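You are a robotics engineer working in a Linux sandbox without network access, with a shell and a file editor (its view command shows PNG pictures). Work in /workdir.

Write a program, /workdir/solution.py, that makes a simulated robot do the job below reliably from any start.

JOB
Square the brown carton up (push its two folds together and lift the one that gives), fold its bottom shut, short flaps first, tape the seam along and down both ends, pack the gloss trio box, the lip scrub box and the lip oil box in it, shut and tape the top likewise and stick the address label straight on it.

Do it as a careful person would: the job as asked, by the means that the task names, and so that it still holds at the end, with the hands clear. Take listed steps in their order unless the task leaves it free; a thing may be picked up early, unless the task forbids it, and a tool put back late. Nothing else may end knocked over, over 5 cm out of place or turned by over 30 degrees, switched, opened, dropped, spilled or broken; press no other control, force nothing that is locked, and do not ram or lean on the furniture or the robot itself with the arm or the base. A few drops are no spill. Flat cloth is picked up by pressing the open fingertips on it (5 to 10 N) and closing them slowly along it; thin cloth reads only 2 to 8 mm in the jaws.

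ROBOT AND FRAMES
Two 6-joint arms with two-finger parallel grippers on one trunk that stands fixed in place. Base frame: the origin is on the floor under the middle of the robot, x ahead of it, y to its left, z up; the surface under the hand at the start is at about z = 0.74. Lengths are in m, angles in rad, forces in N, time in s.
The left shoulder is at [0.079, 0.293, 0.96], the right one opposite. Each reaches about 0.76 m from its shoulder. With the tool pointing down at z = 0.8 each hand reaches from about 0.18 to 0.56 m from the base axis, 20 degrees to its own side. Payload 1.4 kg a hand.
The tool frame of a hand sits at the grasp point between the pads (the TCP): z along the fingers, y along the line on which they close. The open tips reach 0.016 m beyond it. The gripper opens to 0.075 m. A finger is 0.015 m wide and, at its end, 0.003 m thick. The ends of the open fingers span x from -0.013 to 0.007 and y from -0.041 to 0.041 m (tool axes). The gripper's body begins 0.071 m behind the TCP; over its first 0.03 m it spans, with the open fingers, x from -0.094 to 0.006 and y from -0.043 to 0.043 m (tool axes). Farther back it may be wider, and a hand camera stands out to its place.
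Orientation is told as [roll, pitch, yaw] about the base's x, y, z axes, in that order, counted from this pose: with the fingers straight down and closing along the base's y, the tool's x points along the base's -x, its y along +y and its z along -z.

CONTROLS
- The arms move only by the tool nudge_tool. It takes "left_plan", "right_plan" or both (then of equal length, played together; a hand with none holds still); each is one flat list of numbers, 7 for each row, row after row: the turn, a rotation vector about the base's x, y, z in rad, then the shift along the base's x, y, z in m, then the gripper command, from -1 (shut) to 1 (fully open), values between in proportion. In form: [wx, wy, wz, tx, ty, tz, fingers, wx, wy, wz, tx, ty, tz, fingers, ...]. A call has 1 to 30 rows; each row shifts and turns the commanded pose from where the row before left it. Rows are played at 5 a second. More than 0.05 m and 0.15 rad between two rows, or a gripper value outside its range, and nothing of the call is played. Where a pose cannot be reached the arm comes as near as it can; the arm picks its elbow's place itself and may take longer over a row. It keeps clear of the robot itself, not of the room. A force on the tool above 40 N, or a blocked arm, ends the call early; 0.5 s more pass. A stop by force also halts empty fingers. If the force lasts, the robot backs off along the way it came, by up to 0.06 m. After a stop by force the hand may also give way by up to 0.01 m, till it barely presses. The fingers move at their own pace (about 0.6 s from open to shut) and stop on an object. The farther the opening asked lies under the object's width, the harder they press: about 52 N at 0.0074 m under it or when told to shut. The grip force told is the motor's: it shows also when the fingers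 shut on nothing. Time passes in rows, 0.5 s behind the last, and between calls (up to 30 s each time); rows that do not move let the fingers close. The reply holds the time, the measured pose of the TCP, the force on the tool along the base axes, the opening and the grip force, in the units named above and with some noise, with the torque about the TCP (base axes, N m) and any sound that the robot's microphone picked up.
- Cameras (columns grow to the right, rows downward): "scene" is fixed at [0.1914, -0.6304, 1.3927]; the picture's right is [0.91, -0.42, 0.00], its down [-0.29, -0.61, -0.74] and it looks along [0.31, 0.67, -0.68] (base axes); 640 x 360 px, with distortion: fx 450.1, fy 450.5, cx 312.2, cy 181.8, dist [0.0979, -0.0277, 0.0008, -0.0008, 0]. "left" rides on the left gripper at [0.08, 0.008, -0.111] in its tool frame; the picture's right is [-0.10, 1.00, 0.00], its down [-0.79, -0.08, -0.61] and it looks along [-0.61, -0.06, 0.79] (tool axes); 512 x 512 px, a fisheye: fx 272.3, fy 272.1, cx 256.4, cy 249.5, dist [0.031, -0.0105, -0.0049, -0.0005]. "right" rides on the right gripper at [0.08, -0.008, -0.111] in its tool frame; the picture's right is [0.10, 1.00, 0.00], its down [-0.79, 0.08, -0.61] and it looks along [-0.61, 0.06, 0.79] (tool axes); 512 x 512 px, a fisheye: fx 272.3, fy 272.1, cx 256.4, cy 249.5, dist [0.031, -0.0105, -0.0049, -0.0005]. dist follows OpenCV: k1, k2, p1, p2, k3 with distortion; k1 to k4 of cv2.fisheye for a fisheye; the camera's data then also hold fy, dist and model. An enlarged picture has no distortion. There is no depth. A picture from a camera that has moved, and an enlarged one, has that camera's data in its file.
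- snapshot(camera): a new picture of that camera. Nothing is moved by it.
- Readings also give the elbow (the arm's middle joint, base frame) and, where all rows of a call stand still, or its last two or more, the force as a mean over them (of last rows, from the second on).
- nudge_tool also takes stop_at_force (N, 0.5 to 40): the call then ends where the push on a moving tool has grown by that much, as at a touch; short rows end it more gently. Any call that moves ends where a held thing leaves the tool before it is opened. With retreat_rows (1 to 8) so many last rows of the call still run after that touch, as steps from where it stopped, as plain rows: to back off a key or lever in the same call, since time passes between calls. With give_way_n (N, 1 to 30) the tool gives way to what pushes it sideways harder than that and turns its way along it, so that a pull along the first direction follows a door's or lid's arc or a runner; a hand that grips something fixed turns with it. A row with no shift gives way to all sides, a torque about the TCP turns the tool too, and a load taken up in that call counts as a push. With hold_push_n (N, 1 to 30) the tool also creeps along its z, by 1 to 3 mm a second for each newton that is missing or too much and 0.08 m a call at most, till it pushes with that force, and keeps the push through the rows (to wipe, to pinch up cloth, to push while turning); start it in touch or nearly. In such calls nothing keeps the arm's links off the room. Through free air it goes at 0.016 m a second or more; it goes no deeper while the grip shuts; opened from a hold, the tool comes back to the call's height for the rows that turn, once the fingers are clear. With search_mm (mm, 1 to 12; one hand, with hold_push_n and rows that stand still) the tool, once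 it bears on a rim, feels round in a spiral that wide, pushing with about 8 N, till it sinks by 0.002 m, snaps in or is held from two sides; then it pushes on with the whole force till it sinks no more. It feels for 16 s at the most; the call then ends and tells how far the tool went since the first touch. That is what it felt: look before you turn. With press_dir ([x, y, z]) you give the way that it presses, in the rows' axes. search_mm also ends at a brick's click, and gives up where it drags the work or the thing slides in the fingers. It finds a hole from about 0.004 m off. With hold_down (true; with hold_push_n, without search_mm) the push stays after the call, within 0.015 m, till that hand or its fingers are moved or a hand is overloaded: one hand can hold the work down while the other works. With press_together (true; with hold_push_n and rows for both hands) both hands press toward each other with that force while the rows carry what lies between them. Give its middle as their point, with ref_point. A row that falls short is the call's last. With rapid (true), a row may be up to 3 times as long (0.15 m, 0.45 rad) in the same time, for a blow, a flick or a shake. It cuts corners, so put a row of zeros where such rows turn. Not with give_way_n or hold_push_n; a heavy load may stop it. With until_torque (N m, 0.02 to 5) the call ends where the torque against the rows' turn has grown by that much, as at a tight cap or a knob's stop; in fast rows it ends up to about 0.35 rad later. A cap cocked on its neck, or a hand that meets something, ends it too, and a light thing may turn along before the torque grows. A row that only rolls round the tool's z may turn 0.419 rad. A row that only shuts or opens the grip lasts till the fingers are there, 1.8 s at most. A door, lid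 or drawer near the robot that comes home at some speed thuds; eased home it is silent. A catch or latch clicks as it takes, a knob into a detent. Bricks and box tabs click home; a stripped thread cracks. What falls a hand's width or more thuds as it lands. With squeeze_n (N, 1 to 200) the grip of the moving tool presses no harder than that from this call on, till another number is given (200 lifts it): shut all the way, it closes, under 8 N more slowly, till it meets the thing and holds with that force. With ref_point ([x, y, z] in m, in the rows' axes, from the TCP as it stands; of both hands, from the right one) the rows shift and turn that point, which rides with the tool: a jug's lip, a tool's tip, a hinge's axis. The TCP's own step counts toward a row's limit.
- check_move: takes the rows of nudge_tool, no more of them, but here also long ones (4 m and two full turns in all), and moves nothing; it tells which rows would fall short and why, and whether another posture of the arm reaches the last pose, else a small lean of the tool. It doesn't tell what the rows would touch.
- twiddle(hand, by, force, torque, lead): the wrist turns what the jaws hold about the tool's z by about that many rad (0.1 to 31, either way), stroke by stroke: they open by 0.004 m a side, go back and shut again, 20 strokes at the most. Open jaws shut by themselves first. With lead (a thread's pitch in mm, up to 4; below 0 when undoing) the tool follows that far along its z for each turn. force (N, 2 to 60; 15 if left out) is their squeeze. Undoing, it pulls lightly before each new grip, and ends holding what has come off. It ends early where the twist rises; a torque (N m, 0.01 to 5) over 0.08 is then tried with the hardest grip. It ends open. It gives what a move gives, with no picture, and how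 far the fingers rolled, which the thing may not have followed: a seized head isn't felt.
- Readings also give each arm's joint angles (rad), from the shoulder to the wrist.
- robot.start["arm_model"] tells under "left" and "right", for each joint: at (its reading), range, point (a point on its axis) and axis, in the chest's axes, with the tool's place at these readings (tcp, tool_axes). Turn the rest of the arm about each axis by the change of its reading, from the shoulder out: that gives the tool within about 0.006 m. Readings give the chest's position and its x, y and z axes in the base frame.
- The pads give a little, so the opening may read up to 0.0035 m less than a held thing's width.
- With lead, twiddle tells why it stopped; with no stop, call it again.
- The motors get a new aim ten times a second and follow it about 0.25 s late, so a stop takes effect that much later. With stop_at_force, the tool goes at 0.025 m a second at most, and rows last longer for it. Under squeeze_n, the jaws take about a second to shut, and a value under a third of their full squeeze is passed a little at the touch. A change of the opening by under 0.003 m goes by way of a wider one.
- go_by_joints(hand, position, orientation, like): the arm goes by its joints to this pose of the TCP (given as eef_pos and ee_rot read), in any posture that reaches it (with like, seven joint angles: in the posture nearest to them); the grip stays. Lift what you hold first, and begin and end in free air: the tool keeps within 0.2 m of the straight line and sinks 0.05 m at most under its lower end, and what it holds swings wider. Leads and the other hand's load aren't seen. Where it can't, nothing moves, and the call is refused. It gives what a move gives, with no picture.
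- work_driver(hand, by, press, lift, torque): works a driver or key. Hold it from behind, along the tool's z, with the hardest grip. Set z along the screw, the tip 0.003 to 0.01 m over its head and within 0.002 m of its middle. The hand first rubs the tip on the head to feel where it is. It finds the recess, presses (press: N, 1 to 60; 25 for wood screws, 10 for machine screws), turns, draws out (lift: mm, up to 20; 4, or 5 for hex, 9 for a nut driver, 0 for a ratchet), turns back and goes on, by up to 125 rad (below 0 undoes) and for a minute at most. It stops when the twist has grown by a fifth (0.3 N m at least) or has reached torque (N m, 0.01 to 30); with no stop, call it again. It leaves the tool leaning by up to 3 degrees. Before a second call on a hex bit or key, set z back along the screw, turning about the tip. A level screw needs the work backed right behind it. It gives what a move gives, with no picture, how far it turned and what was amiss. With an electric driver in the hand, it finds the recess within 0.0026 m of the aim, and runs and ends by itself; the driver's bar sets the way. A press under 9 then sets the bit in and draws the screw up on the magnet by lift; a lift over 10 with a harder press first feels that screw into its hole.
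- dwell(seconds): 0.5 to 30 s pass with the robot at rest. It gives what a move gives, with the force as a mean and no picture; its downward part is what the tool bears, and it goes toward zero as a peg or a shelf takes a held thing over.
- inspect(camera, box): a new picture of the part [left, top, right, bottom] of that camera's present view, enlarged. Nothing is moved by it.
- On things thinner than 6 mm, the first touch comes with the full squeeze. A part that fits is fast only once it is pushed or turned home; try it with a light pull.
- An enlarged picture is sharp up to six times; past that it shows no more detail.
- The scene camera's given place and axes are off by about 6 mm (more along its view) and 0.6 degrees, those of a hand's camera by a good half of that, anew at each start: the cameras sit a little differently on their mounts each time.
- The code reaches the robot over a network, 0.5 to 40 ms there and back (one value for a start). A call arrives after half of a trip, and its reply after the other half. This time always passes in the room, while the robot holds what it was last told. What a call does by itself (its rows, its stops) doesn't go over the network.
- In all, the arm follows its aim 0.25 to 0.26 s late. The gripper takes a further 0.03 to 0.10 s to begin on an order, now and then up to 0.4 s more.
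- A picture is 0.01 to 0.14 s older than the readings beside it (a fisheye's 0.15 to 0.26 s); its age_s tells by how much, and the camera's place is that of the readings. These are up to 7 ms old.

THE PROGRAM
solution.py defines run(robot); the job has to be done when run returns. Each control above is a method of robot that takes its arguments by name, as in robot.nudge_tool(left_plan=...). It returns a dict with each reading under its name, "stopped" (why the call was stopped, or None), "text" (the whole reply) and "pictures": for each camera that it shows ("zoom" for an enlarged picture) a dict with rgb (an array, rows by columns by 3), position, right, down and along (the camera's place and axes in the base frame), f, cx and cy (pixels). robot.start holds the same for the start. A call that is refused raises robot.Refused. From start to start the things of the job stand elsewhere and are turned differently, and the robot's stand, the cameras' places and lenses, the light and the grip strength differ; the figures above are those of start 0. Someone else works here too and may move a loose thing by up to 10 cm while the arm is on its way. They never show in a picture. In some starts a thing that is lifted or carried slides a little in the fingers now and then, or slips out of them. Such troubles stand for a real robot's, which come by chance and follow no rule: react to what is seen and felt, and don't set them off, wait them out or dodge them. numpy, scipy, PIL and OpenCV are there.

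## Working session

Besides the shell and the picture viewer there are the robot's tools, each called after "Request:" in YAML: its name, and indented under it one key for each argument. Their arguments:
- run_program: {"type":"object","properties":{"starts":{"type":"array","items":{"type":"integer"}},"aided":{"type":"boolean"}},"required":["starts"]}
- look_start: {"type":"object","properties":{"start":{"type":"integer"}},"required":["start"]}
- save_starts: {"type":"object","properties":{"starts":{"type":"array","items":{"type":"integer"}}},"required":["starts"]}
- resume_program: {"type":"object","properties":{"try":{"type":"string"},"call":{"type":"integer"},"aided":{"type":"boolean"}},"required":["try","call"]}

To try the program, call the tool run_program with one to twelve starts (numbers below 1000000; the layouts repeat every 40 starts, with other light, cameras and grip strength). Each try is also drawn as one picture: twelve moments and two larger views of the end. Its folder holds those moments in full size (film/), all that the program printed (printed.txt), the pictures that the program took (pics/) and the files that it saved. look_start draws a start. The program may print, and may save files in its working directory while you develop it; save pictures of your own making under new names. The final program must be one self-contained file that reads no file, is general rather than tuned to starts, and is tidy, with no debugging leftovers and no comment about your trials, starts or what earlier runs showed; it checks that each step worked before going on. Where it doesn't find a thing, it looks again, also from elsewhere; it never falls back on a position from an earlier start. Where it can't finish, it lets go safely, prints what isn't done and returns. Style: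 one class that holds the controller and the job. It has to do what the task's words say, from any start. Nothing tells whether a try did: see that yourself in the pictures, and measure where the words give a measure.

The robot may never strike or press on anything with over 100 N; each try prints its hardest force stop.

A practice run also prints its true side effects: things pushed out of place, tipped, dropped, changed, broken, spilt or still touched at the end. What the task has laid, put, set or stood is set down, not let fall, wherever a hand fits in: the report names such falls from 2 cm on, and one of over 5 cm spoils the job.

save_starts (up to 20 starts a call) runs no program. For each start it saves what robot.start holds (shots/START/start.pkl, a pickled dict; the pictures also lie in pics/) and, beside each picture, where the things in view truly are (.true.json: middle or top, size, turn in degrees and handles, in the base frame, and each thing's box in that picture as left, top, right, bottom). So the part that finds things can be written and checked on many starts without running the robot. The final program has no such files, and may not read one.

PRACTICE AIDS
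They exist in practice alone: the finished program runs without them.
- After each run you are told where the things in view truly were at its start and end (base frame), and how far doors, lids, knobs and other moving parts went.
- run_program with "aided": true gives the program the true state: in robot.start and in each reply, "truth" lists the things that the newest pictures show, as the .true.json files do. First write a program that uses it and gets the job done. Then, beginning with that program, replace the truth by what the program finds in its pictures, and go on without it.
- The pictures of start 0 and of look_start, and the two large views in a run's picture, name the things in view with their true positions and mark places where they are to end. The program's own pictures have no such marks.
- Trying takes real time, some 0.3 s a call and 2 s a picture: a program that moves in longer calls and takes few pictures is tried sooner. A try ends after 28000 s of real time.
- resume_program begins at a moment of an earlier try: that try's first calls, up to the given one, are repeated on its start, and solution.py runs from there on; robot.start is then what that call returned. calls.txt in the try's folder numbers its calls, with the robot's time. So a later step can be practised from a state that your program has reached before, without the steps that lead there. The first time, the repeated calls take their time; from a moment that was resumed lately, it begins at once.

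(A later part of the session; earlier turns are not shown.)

View /workdir/v/m.png

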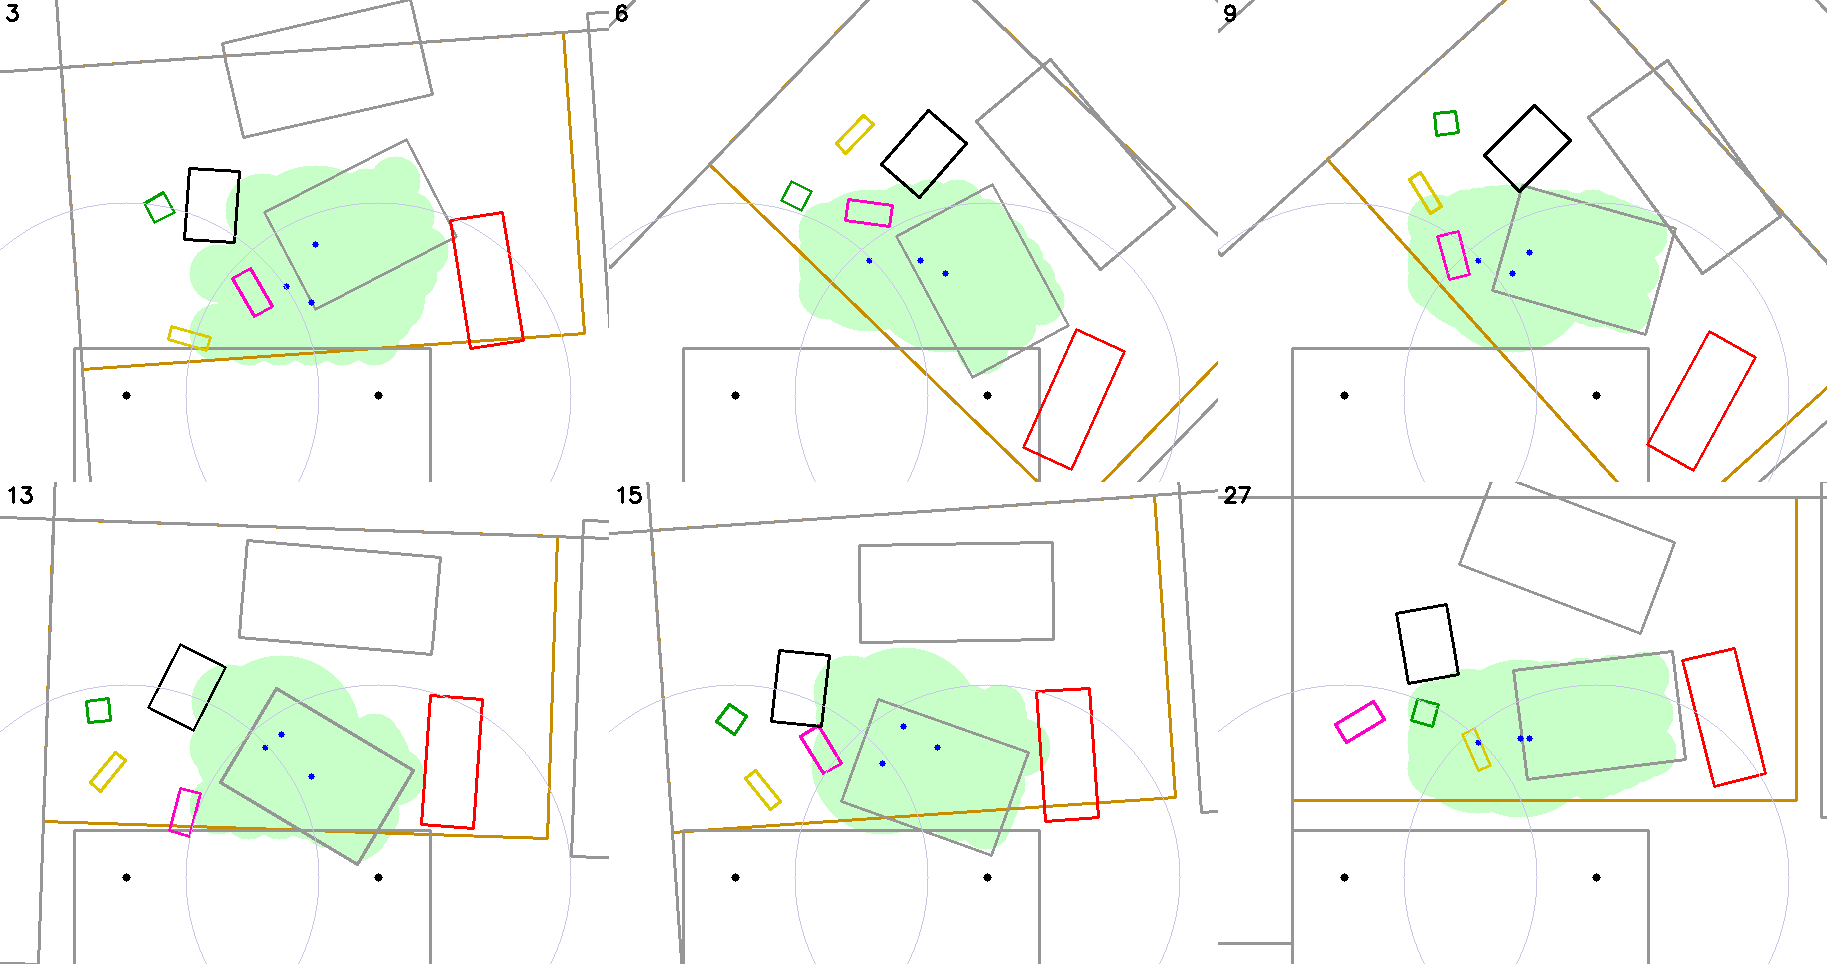

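```bash
cd /workdir; ls; wc -l src/*; cat b.sh
```

```text
__pycache__
b.sh
cal1.py
dbg.py
dev.py
dry.py
dv.py
e1.py
e10.py
e11.py
e12.py
e13.py
e14.py
e15.py
e16.py
e17.py
e18.py
e2.py
e3.py
e4.py
e5.py
e6.py
e7.py
e8.py
e9.py
fake.py
ff.py
fl.py
g1.py
gn.py
ik1.py
ik2.py
lf.py
lib.py
lib2.py
lib3.py
lk.py
maps.py
mk.sh
mont.py
nv.py
old
pics
ro.py
runs
shots
solution.py
sq.py
src
src_ctx5
start0
t1.py
t10.py
t11.py
t12.py
t13.py
t14.py
t15.py
t16.py
t17.py
t18.py
t19.py
t2.py
t20.py
t21.py
t22.py
t23.py
t24.py
t3.py
t4.py
t5.py
t6.py
t6b.py
t7.py
t8.py
t9.py
top.py
v
vis.py
  224 src/a_base.py
  241 src/ba_vision.py
  170 src/bb_things.py
  239 src/c_move.py
  248 src/d_see.py
  640 src/e_job.py
  147 src/z_dev.py
 1909 total
#!/bin/sh
# ./b.sh final | ./b.sh LAST [RUN STEP]
cd /workdir
cat src/a_base.py src/ba_vision.py src/bb_things.py src/c_move.py src/d_see.py src/e_job.py > solution.py
[ "$1" = final ] && exit
cat src/z_dev.py >> solution.py
echo "LAST = ${1:-99}" >> solution.py
if [ -n "$2" ]; then echo "RESUME = ('$2', $3)" >> solution.py; grep "^STEP $3 " runs/$2/log.txt; else echo "RESUME = None" >> solution.py; fi
python3 -m py_compile solution.py
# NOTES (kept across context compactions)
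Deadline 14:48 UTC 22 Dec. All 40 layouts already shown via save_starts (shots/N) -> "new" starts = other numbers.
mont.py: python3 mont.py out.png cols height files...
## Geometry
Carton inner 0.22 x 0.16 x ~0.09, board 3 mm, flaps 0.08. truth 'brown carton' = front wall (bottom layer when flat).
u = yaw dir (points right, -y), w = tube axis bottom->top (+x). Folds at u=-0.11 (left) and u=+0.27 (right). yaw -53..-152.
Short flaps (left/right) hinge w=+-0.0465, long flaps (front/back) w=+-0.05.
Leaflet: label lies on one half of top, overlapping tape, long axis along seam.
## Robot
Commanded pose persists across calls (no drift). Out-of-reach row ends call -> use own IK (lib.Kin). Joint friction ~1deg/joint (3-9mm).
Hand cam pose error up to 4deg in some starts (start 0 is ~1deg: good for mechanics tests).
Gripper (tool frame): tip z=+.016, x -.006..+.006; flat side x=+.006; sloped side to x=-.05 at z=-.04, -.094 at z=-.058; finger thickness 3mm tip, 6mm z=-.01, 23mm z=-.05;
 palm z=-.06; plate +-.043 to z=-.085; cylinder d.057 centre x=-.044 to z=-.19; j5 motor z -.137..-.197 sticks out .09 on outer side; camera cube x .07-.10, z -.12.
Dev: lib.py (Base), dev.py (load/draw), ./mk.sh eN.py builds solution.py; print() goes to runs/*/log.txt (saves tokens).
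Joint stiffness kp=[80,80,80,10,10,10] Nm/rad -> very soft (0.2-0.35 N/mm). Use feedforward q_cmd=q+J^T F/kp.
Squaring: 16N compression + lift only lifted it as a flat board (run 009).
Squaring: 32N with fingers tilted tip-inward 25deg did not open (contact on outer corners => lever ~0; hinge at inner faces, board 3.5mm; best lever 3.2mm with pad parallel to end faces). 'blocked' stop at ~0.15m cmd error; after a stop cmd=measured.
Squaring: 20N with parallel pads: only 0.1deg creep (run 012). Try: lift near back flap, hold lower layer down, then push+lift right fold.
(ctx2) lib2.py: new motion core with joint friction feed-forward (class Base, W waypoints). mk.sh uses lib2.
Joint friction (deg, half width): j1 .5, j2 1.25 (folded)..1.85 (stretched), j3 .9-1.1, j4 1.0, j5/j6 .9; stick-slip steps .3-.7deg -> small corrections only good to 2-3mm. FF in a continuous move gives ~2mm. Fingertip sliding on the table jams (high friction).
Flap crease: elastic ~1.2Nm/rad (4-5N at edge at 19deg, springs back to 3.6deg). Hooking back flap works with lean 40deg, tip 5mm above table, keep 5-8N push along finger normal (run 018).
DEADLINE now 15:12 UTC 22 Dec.
SQUARING WORKS (run 019, e7.py): closed fingers, closing dir along u; left leaning out 25deg (undercut), right leaning in 8deg (overhang); 15N, lift right fold 60mm, then 25N -> opens to 25deg (limited by fold height).
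Walls spring back ~62deg (92->30, 117->52): must over-fold to ~152. Opens at 15-20N. Base.save()/states.pkl restores my controller state on resume_program; s.mem for own data.
```

```bash
cd /workdir; cat src/a_base.py
```

```text
"""Squares up a flat carton, shuts and tapes its bottom, packs three boxes, shuts and tapes its top and labels it.

Lengths are in m. Angles are in degrees, except joint angles and rotation vectors, which are in rad.
"""
import re
from collections import namedtuple
from functools import cache, partial, reduce
from itertools import product

import cv2
import numpy as np
from scipy.ndimage import gaussian_filter1d, maximum_filter1d
from scipy.spatial.transform import Rotation

EX, EY, EZ = np.eye(3)
DEG = np.pi / 180
HANDS = ('left', 'right')
OTHER = {'left': 'right', 'right': 'left'}
TABLE = .74


class Trouble(Exception):
    """A step did not go as it should."""


# ---------------------------------------------------------------- geometry

Box = namedtuple('Box', 'c R half')


def vec(*values):
    return np.array(values, float)


def dot(a, b):
    return np.einsum('...i,...i', a, b)


def length(v):
    return np.sqrt(dot(v, v))


def unit(v):
    return v / (length(v)[..., None] + 1e-12)


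def cos(angle):
    return np.cos(angle * DEG)


def sin(angle):
    return np.sin(angle * DEG)


def mix(a, b, angle):
    """The direction a, turned by the angle toward the direction b, which is square to it."""
    return a * cos(angle) + b * sin(angle)


def heading(angle):
    return mix(EX, EY, angle)


def yaw_of(v):
    return np.arctan2(v[1], v[0]) / DEG


def wrap(angle, period=360):
    return (angle + period / 2) % period - period / 2


def turn(rotation_vector):
    return cv2.Rodrigues(np.asarray(rotation_vector, float))[0]


def turn_of(R):
    return Rotation.from_matrix(R).as_rotvec()


def yawed(angle):
    return turn(EZ * angle * DEG)


def frame_zx(z, x):
    z = unit(z)
    x = unit(x - z * (x @ z))
    return np.c_[x, np.cross(z, x), z]


def frame_zy(z, y):
    return frame_zx(z, np.cross(y, z))


def at_height(p, z):
    return vec(p[0], p[1], z)


def box_gap(box, points):
    d = np.abs((points - box.c) @ box.R) - box.half
    return length(np.maximum(d, 0)) + np.minimum(reduce(np.maximum, d.T).T, 0)


def corners(box):
    return box.c + (box.half * list(product((-1, 1), repeat=3))) @ box.R.T


def ball_gap(a, b):
    return (length(a[0][..., :, None, :] - b[0][..., None, :, :]) - a[1][:, None] - b[1]).min((-1, -2))


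# ---------------------------------------------------------------- the arms

# Where an arm's first joint lies, and the axes of its mount.
Arm = namedtuple('Arm', 'root R')
ARMS = {'left': Arm(vec(.06, .3, .96), np.eye(3)), 'right': Arm(vec(.06, -.3, .96), np.eye(3))}
SHOULDER, UPPER_ARM, FOREARM, WRIST, HAND, HAND_OFFSET, ELBOW_BEND = .02, .264, .2523, .0739, .1664, .044, 13.76 * DEG
LIMITS = np.array([[-140, 140], [-88, 118], [14, 175], [-88, 88], [2, 178], [-118, 118]]) * DEG
STIFFNESS = vec(80, 80, 80, 10, 10, 10)
FRICTION = vec(.45, 1.25, .9, 1, .85, .85) * DEG
TIP = vec(0, 0, .016)
LENS = vec(.08, 0, -.111)
FINGER_BALLS = np.array([[0, .002, .011, .005], [-.005, .003, -.003, .008], [-.002, .005, -.02, .008],
                         [-.022, .005, -.022, .009], [-.006, .01, -.042, .012], [-.024, .01, -.042, .012],
                         [-.045, .01, -.045, .012]])
PALM_BALLS = np.array([[x, y, -.072, .018] for x in (-.079, -.044, -.009) for y in (-.028, 0, .028)]
                      + [[-.044, 0, z, .032] for z in (-.11, -.14, -.17)]
                      + [[.035, 0, -.11, .02], [.085, 0, -.12, .024]])
FINGER_ENDS = [0, 1, 2, 3, 7, 8, 9, 10]

# A waypoint: pose of the TCP, grip command, and the force that the tool is to exert at its point `at`.
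Way = namedtuple('Way', 'p R grip force at', defaults=(None, None, None, None, TIP))
# A joint target: angles, the side on which each joint's friction lies, the wrench to exert, grip command.
Target = namedtuple('Target', 'q side wrench grip')
# What a hand holds: its name, the grasp in its frame, the balls that cover it in the tool's frame, and its weight.
Load = namedtuple('Load', 'name grasp balls weight')


def forward(arm, q):
    """Position and axes of the TCP, and a point on and the direction of each joint's axis."""
    q1, q2, q3, q4, q5, q6 = np.moveaxis(np.asarray(q, float), -1, 0)[..., None]
    ahead, left, high = arm.R.T
    out, side = np.cos(q1) * ahead + np.sin(q1) * left, np.cos(q1) * left - np.sin(q1) * ahead

    def lean(angle):
        return np.cos(angle) * high + np.sin(angle) * out

    shoulder = arm.root + SHOULDER * out
    elbow = shoulder + UPPER_ARM * lean(q2)
    wrist = elbow + FOREARM * lean(q2 + q3 - ELBOW_BEND)
    link, up = lean(q2 + q3 + q4), lean(q2 + q3 + q4 - np.pi / 2)
    knuckle = wrist + WRIST * link
    z, across = link * np.sin(q5) + side * np.cos(q5), side * np.sin(q5) - link * np.cos(q5)
    x, y = across * np.sin(q6) - up * np.cos(q6), across * np.cos(q6) + up * np.sin(q6)
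    return (knuckle + HAND * z + HAND_OFFSET * x, np.stack([x, y, z], -1),
            np.stack([arm.root + 0 * out, shoulder, elbow, wrist, knuckle, knuckle], -2),
            np.stack([high + 0 * out, side, side, side, -up, z], -2))


def inverse(arm, p, R):
    """Joint angles for a pose, and their least distance from a limit (below 0: out of reach)."""
    x, y, z = np.moveaxis(arm.R.T @ R, -1, 0)
    knuckle = (p - arm.root) @ arm.R - HAND * z - HAND_OFFSET * x
    q1 = np.arctan2(knuckle[..., 1], knuckle[..., 0])
    c, s = np.cos(q1)[..., None], np.sin(q1)[..., None]
    out, side = c * EX + s * EY, c * EY - s * EX
    link = np.arctan2(-z[..., 2], dot(z, out)) + np.pi / 2
    r, t = dot(knuckle, out) - SHOULDER - WRIST * np.sin(link), knuckle[..., 2] - WRIST * np.cos(link)
    stretch = (r * r + t * t - UPPER_ARM ** 2 - FOREARM ** 2) / (2 * UPPER_ARM * FOREARM)
    bend = np.arccos(np.clip(stretch, -1, 1))
    q2 = np.arctan2(r, t) - np.arctan2(FOREARM * np.sin(bend), UPPER_ARM + FOREARM * np.cos(bend))
    q3 = bend + ELBOW_BEND
    up = np.sin(link)[..., None] * EZ - np.cos(link)[..., None] * out
    q = np.stack([q1, q2, q3, link - q2 - q3, np.arccos(np.clip(dot(z, side), -1, 1)),
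                  np.arctan2(dot(y, up), -dot(x, up))], -1)
    return q, np.minimum(q - LIMITS[:, 0], LIMITS[:, 1] - q).min(-1) - np.maximum(stretch - 1, 0)


def jacobian(arm, q):
    p, _, points, axes = forward(arm, q)
    return np.vstack([np.cross(axes, p - points).T, axes.T])


def arm_balls(arm, q, grip, held=None):
    """Centres and radii of the balls that cover the hand, the arm and what is held."""
    p, R, points, axes = forward(arm, q)
    finger = FINGER_BALLS + vec(0, .01875 * (grip + 1), 0, 0)
    local = np.vstack([finger, finger * vec(1, -1, 1, 1), PALM_BALLS] + ([] if held is None else [held]))
    t = np.linspace(.2, 1, 5)[:, None]
    centres = [p[..., None, :] + local[:, :3] @ np.swapaxes(R, -1, -2), points[..., 4:5, :] - .06 * axes[..., 4:5, :]]
    centres += [points[..., i:i + 1, :] * (1 - t) + points[..., i + 1:i + 2, :] * t for i in (2, 1)]
    return np.concatenate(centres, -2), np.r_[local[:, 3], .04, [.042] * 5, [.05] * 5]


def opening(width):
    """The grip command that opens the jaws this wide."""
    return min(width / .0375 - 1, 1)


def tip(p, R, grip=None, force=None, at=TIP):
    """The waypoint that puts the tool's point `at` at p."""
    return Way(p - R @ at, R, grip, force, at)


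def poke(p, R, way, force=None):
    """Shut fingers, with the corner of their tip that leads along `way` at p."""
    return tip(p, R, -1, force, TIP + np.clip(3 * way @ R, -1, 1) * vec(.006, .003, 0))


def shifted(way, shift):
    return way._replace(p=way.p + shift)


def fan(z, x, spreads=(12, 24), rolls=range(0, 360, 30)):
    """Tool orientations round the direction z, the nearest first."""
    tilts = [0 * EX] + [heading(way) * spread * DEG for spread in spreads for way in range(0, 360, 45)]
    return [frame_zx(z, x) @ turn(tilt) @ yawed(roll) for tilt in tilts for roll in rolls]


def pace(rows, gentle_end):
    """The fractions of a stretch that are done after each row."""
    done = np.cumsum([1] * int(np.ceil(rows - .999)) + [.6, .3, .1] if gentle_end and rows > 1.5
                     else [1] * int(np.ceil(rows - 1e-6)))
    return done / done[-1]
```

```bash
cd /workdir; cat src/ba_vision.py src/bb_things.py
```

```text
# ---------------------------------------------------------------- seeing

Camera = namedtuple('Camera', 'p R lens')
# A hand camera's picture (logarithmic colours, nan where the robot hides the scene) and its arm's joint readings.
View = namedtuple('View', 'hand q mount image')
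# Points along edges, the stretch that each stands for, the way to the edge's bright side, and its kind.
Edges = namedtuple('Edges', 'points steps sides kinds')
# Fitted parameters and cameras, the information on both, and for each view how much edge each point lies on.
Fit = namedtuple('Fit', 'x cameras information support')
STEP, LINE, ANY = range(3)
GAZE = frame_zx(vec(-.3, 0, 1), EX)
WOBBLE = np.repeat([.002, .35 * DEG], 3)
ERROR_SPREADS = np.r_[vec(1, 1, 1, 2.5, 2, 2.5) * DEG, .003, .003, .004, [.35 * DEG] * 3, .009, .007, .004, [.7 * DEG] * 3]
# Brightness, red over green and green over blue against the table's wood, and the spread of brightness and hue.
COLOURS = {'wood': (0, 0, 0, .4, .04), 'card': (-.35, .07, .07, .4, .04), 'tape': (-.32, .23, .32, .6, .11),
           'pink': (-.15, .23, -.34, .5, .11), 'green': (-.17, -.33, -.08, .5, .1), 'yellow': (-.15, 0, .42, .5, .12),
           'red': (-.46, .72, -.13, .6, .2), 'white': (.15, -.13, -.22, .35, .07), 'black': (-1.2, -.15, -.25, .5, .14)}


def project(camera, points):
    fx, fy, cx, cy, *dist = camera.lens
    x, y, z = np.moveaxis((points - camera.p) @ camera.R, -1, 0)
    r = np.hypot(x, y) + 1e-12
    angle = np.arctan2(r, z)
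    scale = angle * np.polyval([*dist[::-1], 1], np.minimum(angle ** 2, 1.5)) / r
    return np.stack([cx + fx * x * scale, cy + fy * y * scale], -1)


def wobbled(camera, x):
    return camera._replace(p=camera.p + camera.R @ x[:3], R=camera.R @ turn(x[3:]))


def carried(mount, p, R):
    return mount._replace(p=p + R @ mount.p, R=R @ mount.R)


def arm_of(hand, error):
    return Arm(ARMS[hand].root + error[12:15], turn(error[15:]))


def camera_of(view, error):
    """The camera of a view, given the errors of the joints' zeros, of the camera's mount and of the arm's mount."""
    return wobbled(carried(view.mount, *forward(arm_of(view.hand, error), view.q + error[:6])[:2]), error[6:12])


def colours(image, pixels):
    flat = pixels.reshape(len(pixels), -1, 2).astype(np.float32)
    found = cv2.remap(image, flat[..., 0], flat[..., 1], cv2.INTER_LINEAR, borderValue=(np.nan,) * 3)
    return found.reshape(*pixels.shape[:-1], 3)


def tints(values):
    return values @ np.array([[1 / 3, 1, 0], [1 / 3, -1, 1], [1 / 3, 0, -1]], np.float32)


def likeness(tint, colour):
    *mean, light, hue = COLOURS[colour]
    miss = (tint - mean) / (light, hue, hue)
    return np.exp(-dot(miss, miss) / 2)


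def gaze_at(target, direction, distance, up):
    """The waypoint from which a hand's camera has the target in the clear part of its picture."""
    R = frame_zx(direction, up) @ GAZE.T
    return Way(target - unit(direction) * distance - R @ LENS, R, 1)


def blind_spots(mount, grip, size):
    """The pixels that show the hand itself or lie outside the lens."""
    finger = np.array([[.008, -.002, .019], [-.008, -.002, .019], [.008, .006, .019], [.008, -.002, -.07],
                       [-.055, -.002, -.04], [.008, .012, -.03], [.01, .03, -.06], [-.05, .03, -.06]])
    finger = finger + EY * .01875 * (grip + 1)
    body = np.array([[x, y, z] for x in (-.09, .01) for y in (-.048, .048) for z in (-.062, -.09, -.2)])
    rows, columns = np.indices(size)
    mask = (np.hypot(columns - mount.lens[2], rows - mount.lens[3]) > 290).astype(np.uint8)
    for part in (finger, finger * vec(1, -1, 1), body):
        between = np.linspace(part[:, None], part[None], 5).reshape(-1, 3)
        cv2.fillConvexPoly(mask, cv2.convexHull(project(mount, between).astype(np.int32)), 1)
    return mask


def hidden(eye, points, solids):
    """Whether a box stands between the eye and each point."""
    rays, found = points - eye, np.zeros(points.shape[:-1], bool)
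    for box in solids:
        start, way, half = (eye - box.c) @ box.R, rays @ box.R + 1e-12, box.half - .0006
        near, far = (-np.sign(way) * half - start) / way, (np.sign(way) * half - start) / way
        enter, leave = reduce(np.maximum, near.T).T, reduce(np.minimum, far.T).T
        found |= (enter < np.minimum(leave, 1)) & (leave > 0)
    return found


def square_grid(reach, cell):
    steps = np.arange(-reach, reach + 1) * cell
    return np.stack(np.meshgrid(steps, steps, 0, indexing='ij'), -1)[:, :, 0]


def best_match(charts, cell, marks, yaws, allowed):
    """Score, cell and yaw at which the marks, coloured rectangles, stand out best in their charts."""
    best = (-9, 0, 0)
    for yaw in yaws:
        score = allowed - 1.
        for chart, (_, middle, half, framed) in zip(charts, marks):
            around = square_grid(int((length(np.abs(middle[:2]) + half) * 1.1 + .02) / cell), cell) @ yawed(yaw) - middle
            gap = np.maximum(np.abs(around[..., 0]) - half[0], np.abs(around[..., 1]) - half[1])
            inside, band = gap < 0, (gap > 0) & (gap < .012 + .1 * min(half))
            weights = (inside / inside.sum() - framed * band / band.sum()) / len(marks)
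            score = score + cv2.filter2D(chart, -1, weights.astype(np.float32), borderType=cv2.BORDER_CONSTANT)
        best = max(best, (score.max(), score.argmax(), yaw))
    return best


def edge(a, b, side=EZ, kind=ANY, gap=.012):
    count = max(int(length(b - a) / gap + .5 + 1e-6), 1)
    same = np.ones((count, 1))
    return Edges(a + (b - a) * (np.arange(count)[:, None] + .5) / count, same * (b - a) / count, same * side,
                 np.full(count, kind))


def circle(centre, radius, count):
    out = heading(np.linspace(0, 360, count, endpoint=False)[:, None])
    return Edges(centre + out * radius, np.cross(EZ, out) * radius * 4 / count, out, np.full(count, ANY))


def joined(edges):
    return Edges(*map(np.concatenate, zip(*edges)))


def placed(edges, c, R):
    return Edges(c + edges.points @ R.T, edges.steps @ R.T, edges.sides @ R.T, edges.kinds)


def moved(box, c, R):
    return Box(c + R @ box.c, R @ box.R, box.half)


@cache
def block_edges(half, gap):
    axes = np.diag(half)
    return joined([edge(a * axes[i - 1] + b * axes[i - 2] - axes[i], a * axes[i - 1] + b * axes[i - 2] + axes[i], gap=gap)
                   for i in range(3) if half[i] > .004 for a in (-1, 1) for b in (-1, 1)])


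def edges_of(boxes, gap=.012):
    return joined([placed(block_edges(tuple(box.half), gap), box.c, box.R) for box in boxes])


def trace(camera, edges):
    """Where the edges' points lie in the picture, their stretch, and the direction to their bright side."""
    pixels = project(camera, edges.points)
    along = project(camera, edges.points + edges.steps) - pixels
    across = unit(along[:, ::-1] * vec(1, -1))
    flip = dot(project(camera, edges.points + edges.sides * .002) - pixels, across) < 0
    return pixels, along, np.where(flip[:, None], -across, across)


def edge_profiles(image, pixels, along, across, kinds, reach):
    """How much edge there is beside each point, every half pixel, and whether the point is in the picture."""
    offsets = np.arange(-reach - 4, reach + 4.1, .5)[:, None, None]
    spread = np.linspace(-.4, .4, 5)[:, None]
    values = colours(image, pixels[:, None, None] + across[:, None, None] * offsets + along[:, None, None] * spread).mean(2)
    slope = gaussian_filter1d(values, 1.6, 1, order=1, truncate=3) * 4
    valley = gaussian_filter1d(values.mean(2), 2.2, 1, order=2, truncate=3) * 24
    strength = np.choose(kinds[:, None], [slope.mean(2), valley, length(slope) * .7])
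    strength = np.maximum(np.nan_to_num(strength[:, 8:-8]), 0)
    return strength / (strength + .1), np.isfinite(values[:, len(offsets) // 2, 0])


def climb(J, x, profiles, blur, rng):
    """The change of the parameters x, in units of their spread, that puts most edge under the points."""
    middle, rows, best = profiles.shape[1] // 2, np.arange(len(profiles)), np.zeros(len(x))
    covariance = np.linalg.inv(J.T @ J / len(J) / (3 * blur) ** 2 + np.eye(len(x)))
    for b in np.geomspace(blur, max(blur / 4, .5), 6):
        soft = gaussian_filter1d(maximum_filter1d(profiles, int(b * 2) * 2 + 1, 1), b * 1.4, 1)
        soft[:, [0, -1]] = 0
        tries = best + rng.normal(size=(1000, len(x))) @ np.linalg.cholesky(covariance).T
        score = soft[rows, np.clip(np.rint(tries @ J.T * 2).astype(int) + middle, 0, 2 * middle)].mean(1)
        elite = tries[np.argsort(.002 * ((x + tries) ** 2).sum(1) - score)[:40]]
        best = elite[:12].mean(0)
        covariance = (elite - best).T @ (elite - best) / 30 + np.eye(len(x)) * 1e-6
    return best


def snuggle(J, x, profiles):
    """The change of x that puts the points on the nearest edges, its information, and how much edge they have."""
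    offsets, rows = (np.arange(profiles.shape[1]) - profiles.shape[1] // 2) / 2, np.arange(len(profiles))
    peak = (profiles * np.exp(-offsets ** 2 / 18))[:, 1:-1].argmax(1) + 1
    before, top, after = (profiles[rows, peak + k] for k in (-1, 0, 1))
    miss = offsets[peak] + .25 * np.clip((after - before) / (2 * top - before - after + 1e-6), -1, 1)
    change = np.zeros(len(x))
    for _ in range(6):
        weight = top / (1 + ((miss - J @ change) / .8) ** 2)
        information = J.T @ (J * weight[:, None])
        change = np.linalg.solve(information + np.eye(len(x)), J.T @ (weight * miss) - x)
    return change, information, weight


def cut_out(image, wood, names):
    """The picture with an even bright ground in place of all that has none of these colours."""
    tint = tints(cv2.blur(image, (3, 3))) - wood
    mask = np.clip(3 * sum(likeness(tint, name) for name in names) - .6, 0, 1).astype(np.float32)
    mask = cv2.morphologyEx(np.nan_to_num(mask), cv2.MORPH_CLOSE, np.ones((7, 7)))[..., None]
    return mask * image + (1 - mask) * np.float32(wood[0] + .2)


def fit_edges(images, cameras, model, spreads, reach, rng, wobble):
    """Fits model(x, eye), which gives edges and the solids that may hide them, and the cameras to the pictures.

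    Each picture comes whole, for the fine fit, and cut out, for the search.
    """
    count, scale = len(spreads), np.r_[spreads, np.tile(wobble, len(cameras))]

    def scene(x, i):
        x = x * scale
        return wobbled(cameras[i], x[count + 6 * i:][:6]), *model(x[:count], cameras[i].p)

    x = np.zeros(len(scale))
    for reach, blur in ((reach, reach / 8), (12, 1.8), (4, 0), (3, 0)):
        parts = []
        for i, image in enumerate(images):
            camera, edges, solids = scene(x, i)
            pixels, along, across = trace(camera, edges)
            profiles, seen = edge_profiles(image[blur > 0], pixels, along, across, edges.kinds, reach)
            J = np.zeros((len(pixels), len(x)))
            for k in [*range(count), *range(count + 6 * i, count + 6 * i + 6)]:
                nudged = scene(x + np.eye(len(x))[k] * .01, i)
                J[:, k] = dot(project(nudged[0], nudged[1].points) - pixels, across) * 100
            parts.append((J, profiles, seen & ~hidden(camera.p, edges.points, solids)))
        J, profiles, seen = map(np.concatenate, zip(*parts))
        J, profiles, support = J[seen], profiles[seen], np.full(len(seen), np.nan)
        if len(J) < 10:
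            return Fit(x[:count], cameras, None, np.zeros(1))
        if blur:
            x = x + climb(J, x, profiles, blur, rng)
        else:
            change, information, support[seen] = snuggle(J, x, profiles)
            x = x + change
    return Fit((x * scale)[:count], [scene(x, i)[0] for i in range(len(cameras))],
               information / np.outer(scale, scale), support)


# ---------------------------------------------------------------- the things

# Half the size of a thing that stands on the table, its colours, its coloured rectangles, the turns at which it is sought,
# and a function that gives its edges and solids for an eye; all in its own frame.
Thing = namedtuple('Thing', 'half colours marks turns shape')
# A level rectangle of one colour; a framed one has another colour all round it.
Mark = namedtuple('Mark', 'colour middle half framed', defaults=(True,))


def block(centre, half):
    return Box(vec(*centre), np.eye(3), vec(*half))


def flat_shape(eye):
    """Edges and creases of the flat carton; x runs from the fold under its upper short wall to the other fold."""
    def at(x, y):
        return vec(x, y, min((x + .19) / .16, 1) * .0056)

    edges = [edge(at(.19, -.048), at(.19, .048), EX, STEP), edge(at(-.03, -.045), at(-.03, .045), EX, LINE)]
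    for k in (1, -1):
        edges += [edge(at(.188, k * .052), at(.188, k * .128), EX, STEP),
                  edge(at(-.187, k * .0465), at(-.033, k * .0465), EY, LINE),
                  edge(at(-.027, k * .05), at(.187, k * .05), EY, LINE),
                  edge(at(-.03, k * .055), at(-.03, k * .125), EX, LINE)]
        facing = (eye[1] * k - .13) / eye[2]
        if facing < 0:
            edges += [edge(at(-.027, k * .13), at(.187, k * .13), EY * k, STEP),
                      edge(at(-.187, k * .1265), at(-.033, k * .1265), EY * k, STEP)]
        else:
            edges += [edge(vec(-.187, k * .13, -.007), vec(.027, k * .13, -.007), EY * k, STEP)]
        if facing > .3:
            edges += [edge(at(-.027, k * .13), at(.187, k * .13), -EY * k, STEP)]
    height = -.007 * (eye[0] < -.19)
    return joined(edges + [edge(vec(-.189, -.125, height), vec(-.189, .125, height), -EX, STEP)]), []


def plain_box(colour, *half):
    box = block((0, 0, 0), half)
    return Thing(box.half, [colour], [Mark(colour, (0, 0, half[2]), half[:2])], np.arange(-90, 90, 9) * (.5 if half[0] == half[1] else 1),
                 lambda eye: (edges_of([box], .007), [box]))


ROLLER, ROLL, GUN_WEIGHT = vec(.141, -.05, 0), vec(.036, .009, 0), 4.5
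HANDLE = block((-.0915, -.017, 0), (.0615, .0105, .017))
GUN_EDGES = joined([circle(ROLL + EZ * .024, .053, 40), circle(ROLL + EZ * .025, .038, 32),
                    circle(ROLL + EZ * .029, .015, 12), circle(ROLLER + EZ * .025, .012, 12), edges_of([HANDLE], .009)])
GUN_BALLS = np.array([[x, -.017, 0, .019] for x in (-.14, -.11, -.08, -.05)]
                     + [[*(ROLL + heading(a) * .026), .032] for a in range(0, 360, 60)]
                     + [[x, y, z, .012] for x, y in ((.141, -.05), (.118, -.034), (.1, -.02)) for z in (-.018, .018)])
LABEL = block((0, -.026, .0375), (.038, .057, .0002))
FEEDER = block((0, .004, 0), (.06, .055, .037))
BOXES = ('gloss trio box', 'lip oil box', 'lip scrub box')
THINGS = {
    'flat carton': Thing(vec(.19, .13, .007), ['card'], [Mark('card', (0, 0, 0), (.19, .13))], range(-88, 90, 4), flat_shape),
    'gloss trio box': plain_box('pink', .0525, .025, .013),
    'lip oil box': plain_box('yellow', .0475, .016, .016),
    'lip scrub box': plain_box('green', .026, .026, .02),
    'tape gun': Thing(vec(.154, .063, .029), ['red', 'tape', 'black'],
                      [Mark('red', (.036, .009, .026), (.034, .034)), Mark('red', (-.09, -.017, .015), (.06, .012))],
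                      range(-180, 180, 6), lambda eye: (GUN_EDGES, [HANDLE, block(ROLL, (.04, .04, .022))])),
    'label feeder': Thing(vec(.06, .085, .038), ['white', 'black'],
                          [Mark('white', LABEL.c, LABEL.half[:2]), Mark('black', (0, .045, .037), (.055, .011), False)]
                          + [Mark('black', (x, 0, .037), (.009, .05), False) for x in (-.05, .05)],
                          range(-90, 90, 6), lambda eye: (edges_of([LABEL, FEEDER], .009), [LABEL, FEEDER])),
    'label': plain_box('white', .057, .038, .0002),
    'table': Thing(vec(.36, .6, 0), [], [Mark('wood', (0, 0, 0), (.36, .6), False)], range(-60, 60, 2), None),
    'leaflet': Thing(vec(.21, .03, 0), [], [Mark('white', (0, .03, 0), (.21, .03)), Mark('wood', (0, -.015, 0), (.21, .015), False)],
                     range(-21, 22, 3), None)}

# The set-up carton: the middle of its walls; its axes, along its long walls, across them and along the tube; how far
# it is off square; and the angles of the two short and the two long flaps, at the upper and at the lower end.
Carton = namedtuple('Carton', 'c R skew flaps')
BOARD, FLAP, TOP = .0035, .08, .0535
OPEN, SHUT = (0, 0, 0, 0), (90, 90, 90, 90)


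def panels(carton):
    """The carton's walls and flaps, by name."""
    (u, f, w), found = carton.R.T, {}
    across, square = mix(f, u, carton.skew), mix(u, -f, carton.skew)
    for i, (middle, inward) in enumerate(((u * .11, -square), (u * -.11, square), (across * .08, -f), (across * -.08, f))):
        kind, width, height = ('short', .08, .0465) if i < 2 else ('long', .11, .05)
        side = np.cross(w, inward)
        found[f'carton wall {i}'] = Box(carton.c + middle - inward * BOARD / 2, np.stack([inward, side, w], 1),
                                        vec(BOARD / 2, width + .002, height))
        for end, out, angle in zip(('upper', 'lower'), (w, -w), carton.flaps[:, i]):
            along, face = mix(out, inward, angle), mix(inward, -out, angle)
            found[f'carton {end} {kind} flap {i}'] = Box(
                carton.c + middle + out * height + along * FLAP / 2 - face * BOARD / 2,
                np.stack([face, side, along], 1), vec(BOARD / 2, width - .002, FLAP / 2))
    return found


def settled(carton):
    """The carton, set down on the table."""
    lowest = min(box.c[2] - np.abs(box.R[2]) @ box.half for box in panels(carton).values())
    return carton._replace(c=carton.c + EZ * (TABLE - lowest))


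def lying(flat, skew):
    """The tube that the flat carton makes when its lower wall stays in place."""
    u, w, _ = flat.R.T
    return settled(Carton(flat.c - u * .08 * (1 + sin(skew)), np.c_[u, -EZ, w], skew, np.zeros((2, 4))))


def standing(c, yaw, upper, lower):
    return settled(Carton(c, yawed(yaw), 0, vec(upper, lower)))


def on(box, grasp, lift=0, force=None):
    """The waypoint for a grasp that is given in the frame of the box."""
    return Way(box.c + box.R @ grasp.p + EZ * lift, box.R @ grasp.R, grasp.grip, force)


def between(a, b, share):
    """The box that is part of the way from a to b."""
    return Box(a.c + (b.c - a.c) * share, turn(turn_of(b.R @ a.R.T) * share) @ a.R, a.half)


def apart(a, b):
    """How far the farthest corner of a box lies from where it was."""
    return length(corners(a) - corners(b)).max()


def finger_on(h, box, hold, lift=0, force=None):
    """Shut fingers on a point of the box, leaning away from their arm's root and rolled as the hold tells."""
    point, lean, roll = hold
    p = box.c + box.R @ point
    out = unit(at_height(p - ARMS[h].root, 0))
    return poke(p + EZ * lift, frame_zx(mix(-EZ, out, lean), -out) @ yawed(roll), -EZ, force)


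def holds_at(points):
    return [(point, lean, roll) for point in points for lean in (10, 25, 38, 48) for roll in (0, 45, -45, 90, -90)]


def balls_of(name):
    """The balls that cover a thing that is carried, in its own frame."""
    return GUN_BALLS if name == 'tape gun' else np.c_[corners(block((0, 0, 0), THINGS[name].half - .008)), [.008] * 8]


def grasps_on(name, leans):
    """The ways to take a small box across its width, in its own frame."""
    half = THINGS[name].half
    return [Way(EZ * (.024 - half[2]), frame_zy(mix(-EZ, heading(yaw), lean), heading(yaw + 90)), 1)
            for lean in leans for yaw in range(0, 360, 90 if half[0] == half[1] else 180)]


def gun_grasps(side):
    """The ways to take the gun's handle: with the hand's camera toward the nose (-1) or away from it (1)."""
    return [Way(vec(-.045, -.017, -.004), frame_zy(mix(-EZ, EX, lean), EY * side), .6)
            for lean in ((15, 20, 10) if side < 0 else (0, 10, 20, 30))]


# Balls that cover the flat carton, and these with the room that squaring it up takes.
FLAT_BALLS = np.array([[x, y, 0, .06] for x in np.linspace(-.15, .15, 5) for y in (-.09, 0, .09)])
SQUARING_BALLS = np.vstack([FLAT_BALLS, [[-.22, y, 0, .07] for y in (-.07, .07)], [[.2, 0, 0, .07]]])
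# The yaws of the carton for its short flaps and the packing, and for its long flaps and the taping.
ACROSS, ASLANT = -90, -32
# The leans of the hand that packs a box, and of the hand that only moves it.
UPRIGHT = (0, 6, -6)
LEANING = UPRIGHT + (15, -15, 25, -25, 35, -35, 45, -45)
# Where each box lies in the carton: across it, and over its floor.
STOWAGE = {'gloss trio box': (.021, 0), 'lip oil box': (-.031, 0), 'lip scrub box': (.021, .026)}
# Azimuth and pitch of the pictures that give the overview.
GLANCES = {'left': ((-40, 3), (-45, 44), (0, 14), (-10, 44)), 'right': ((-35, 8), (-25, 42), (20, 34), (45, 5))}
FURTHER_GLANCES = {'left': ((-70, 25), (-25, 25), (15, 0)), 'right': ((-5, 15), (50, 25), (75, 0))}
```

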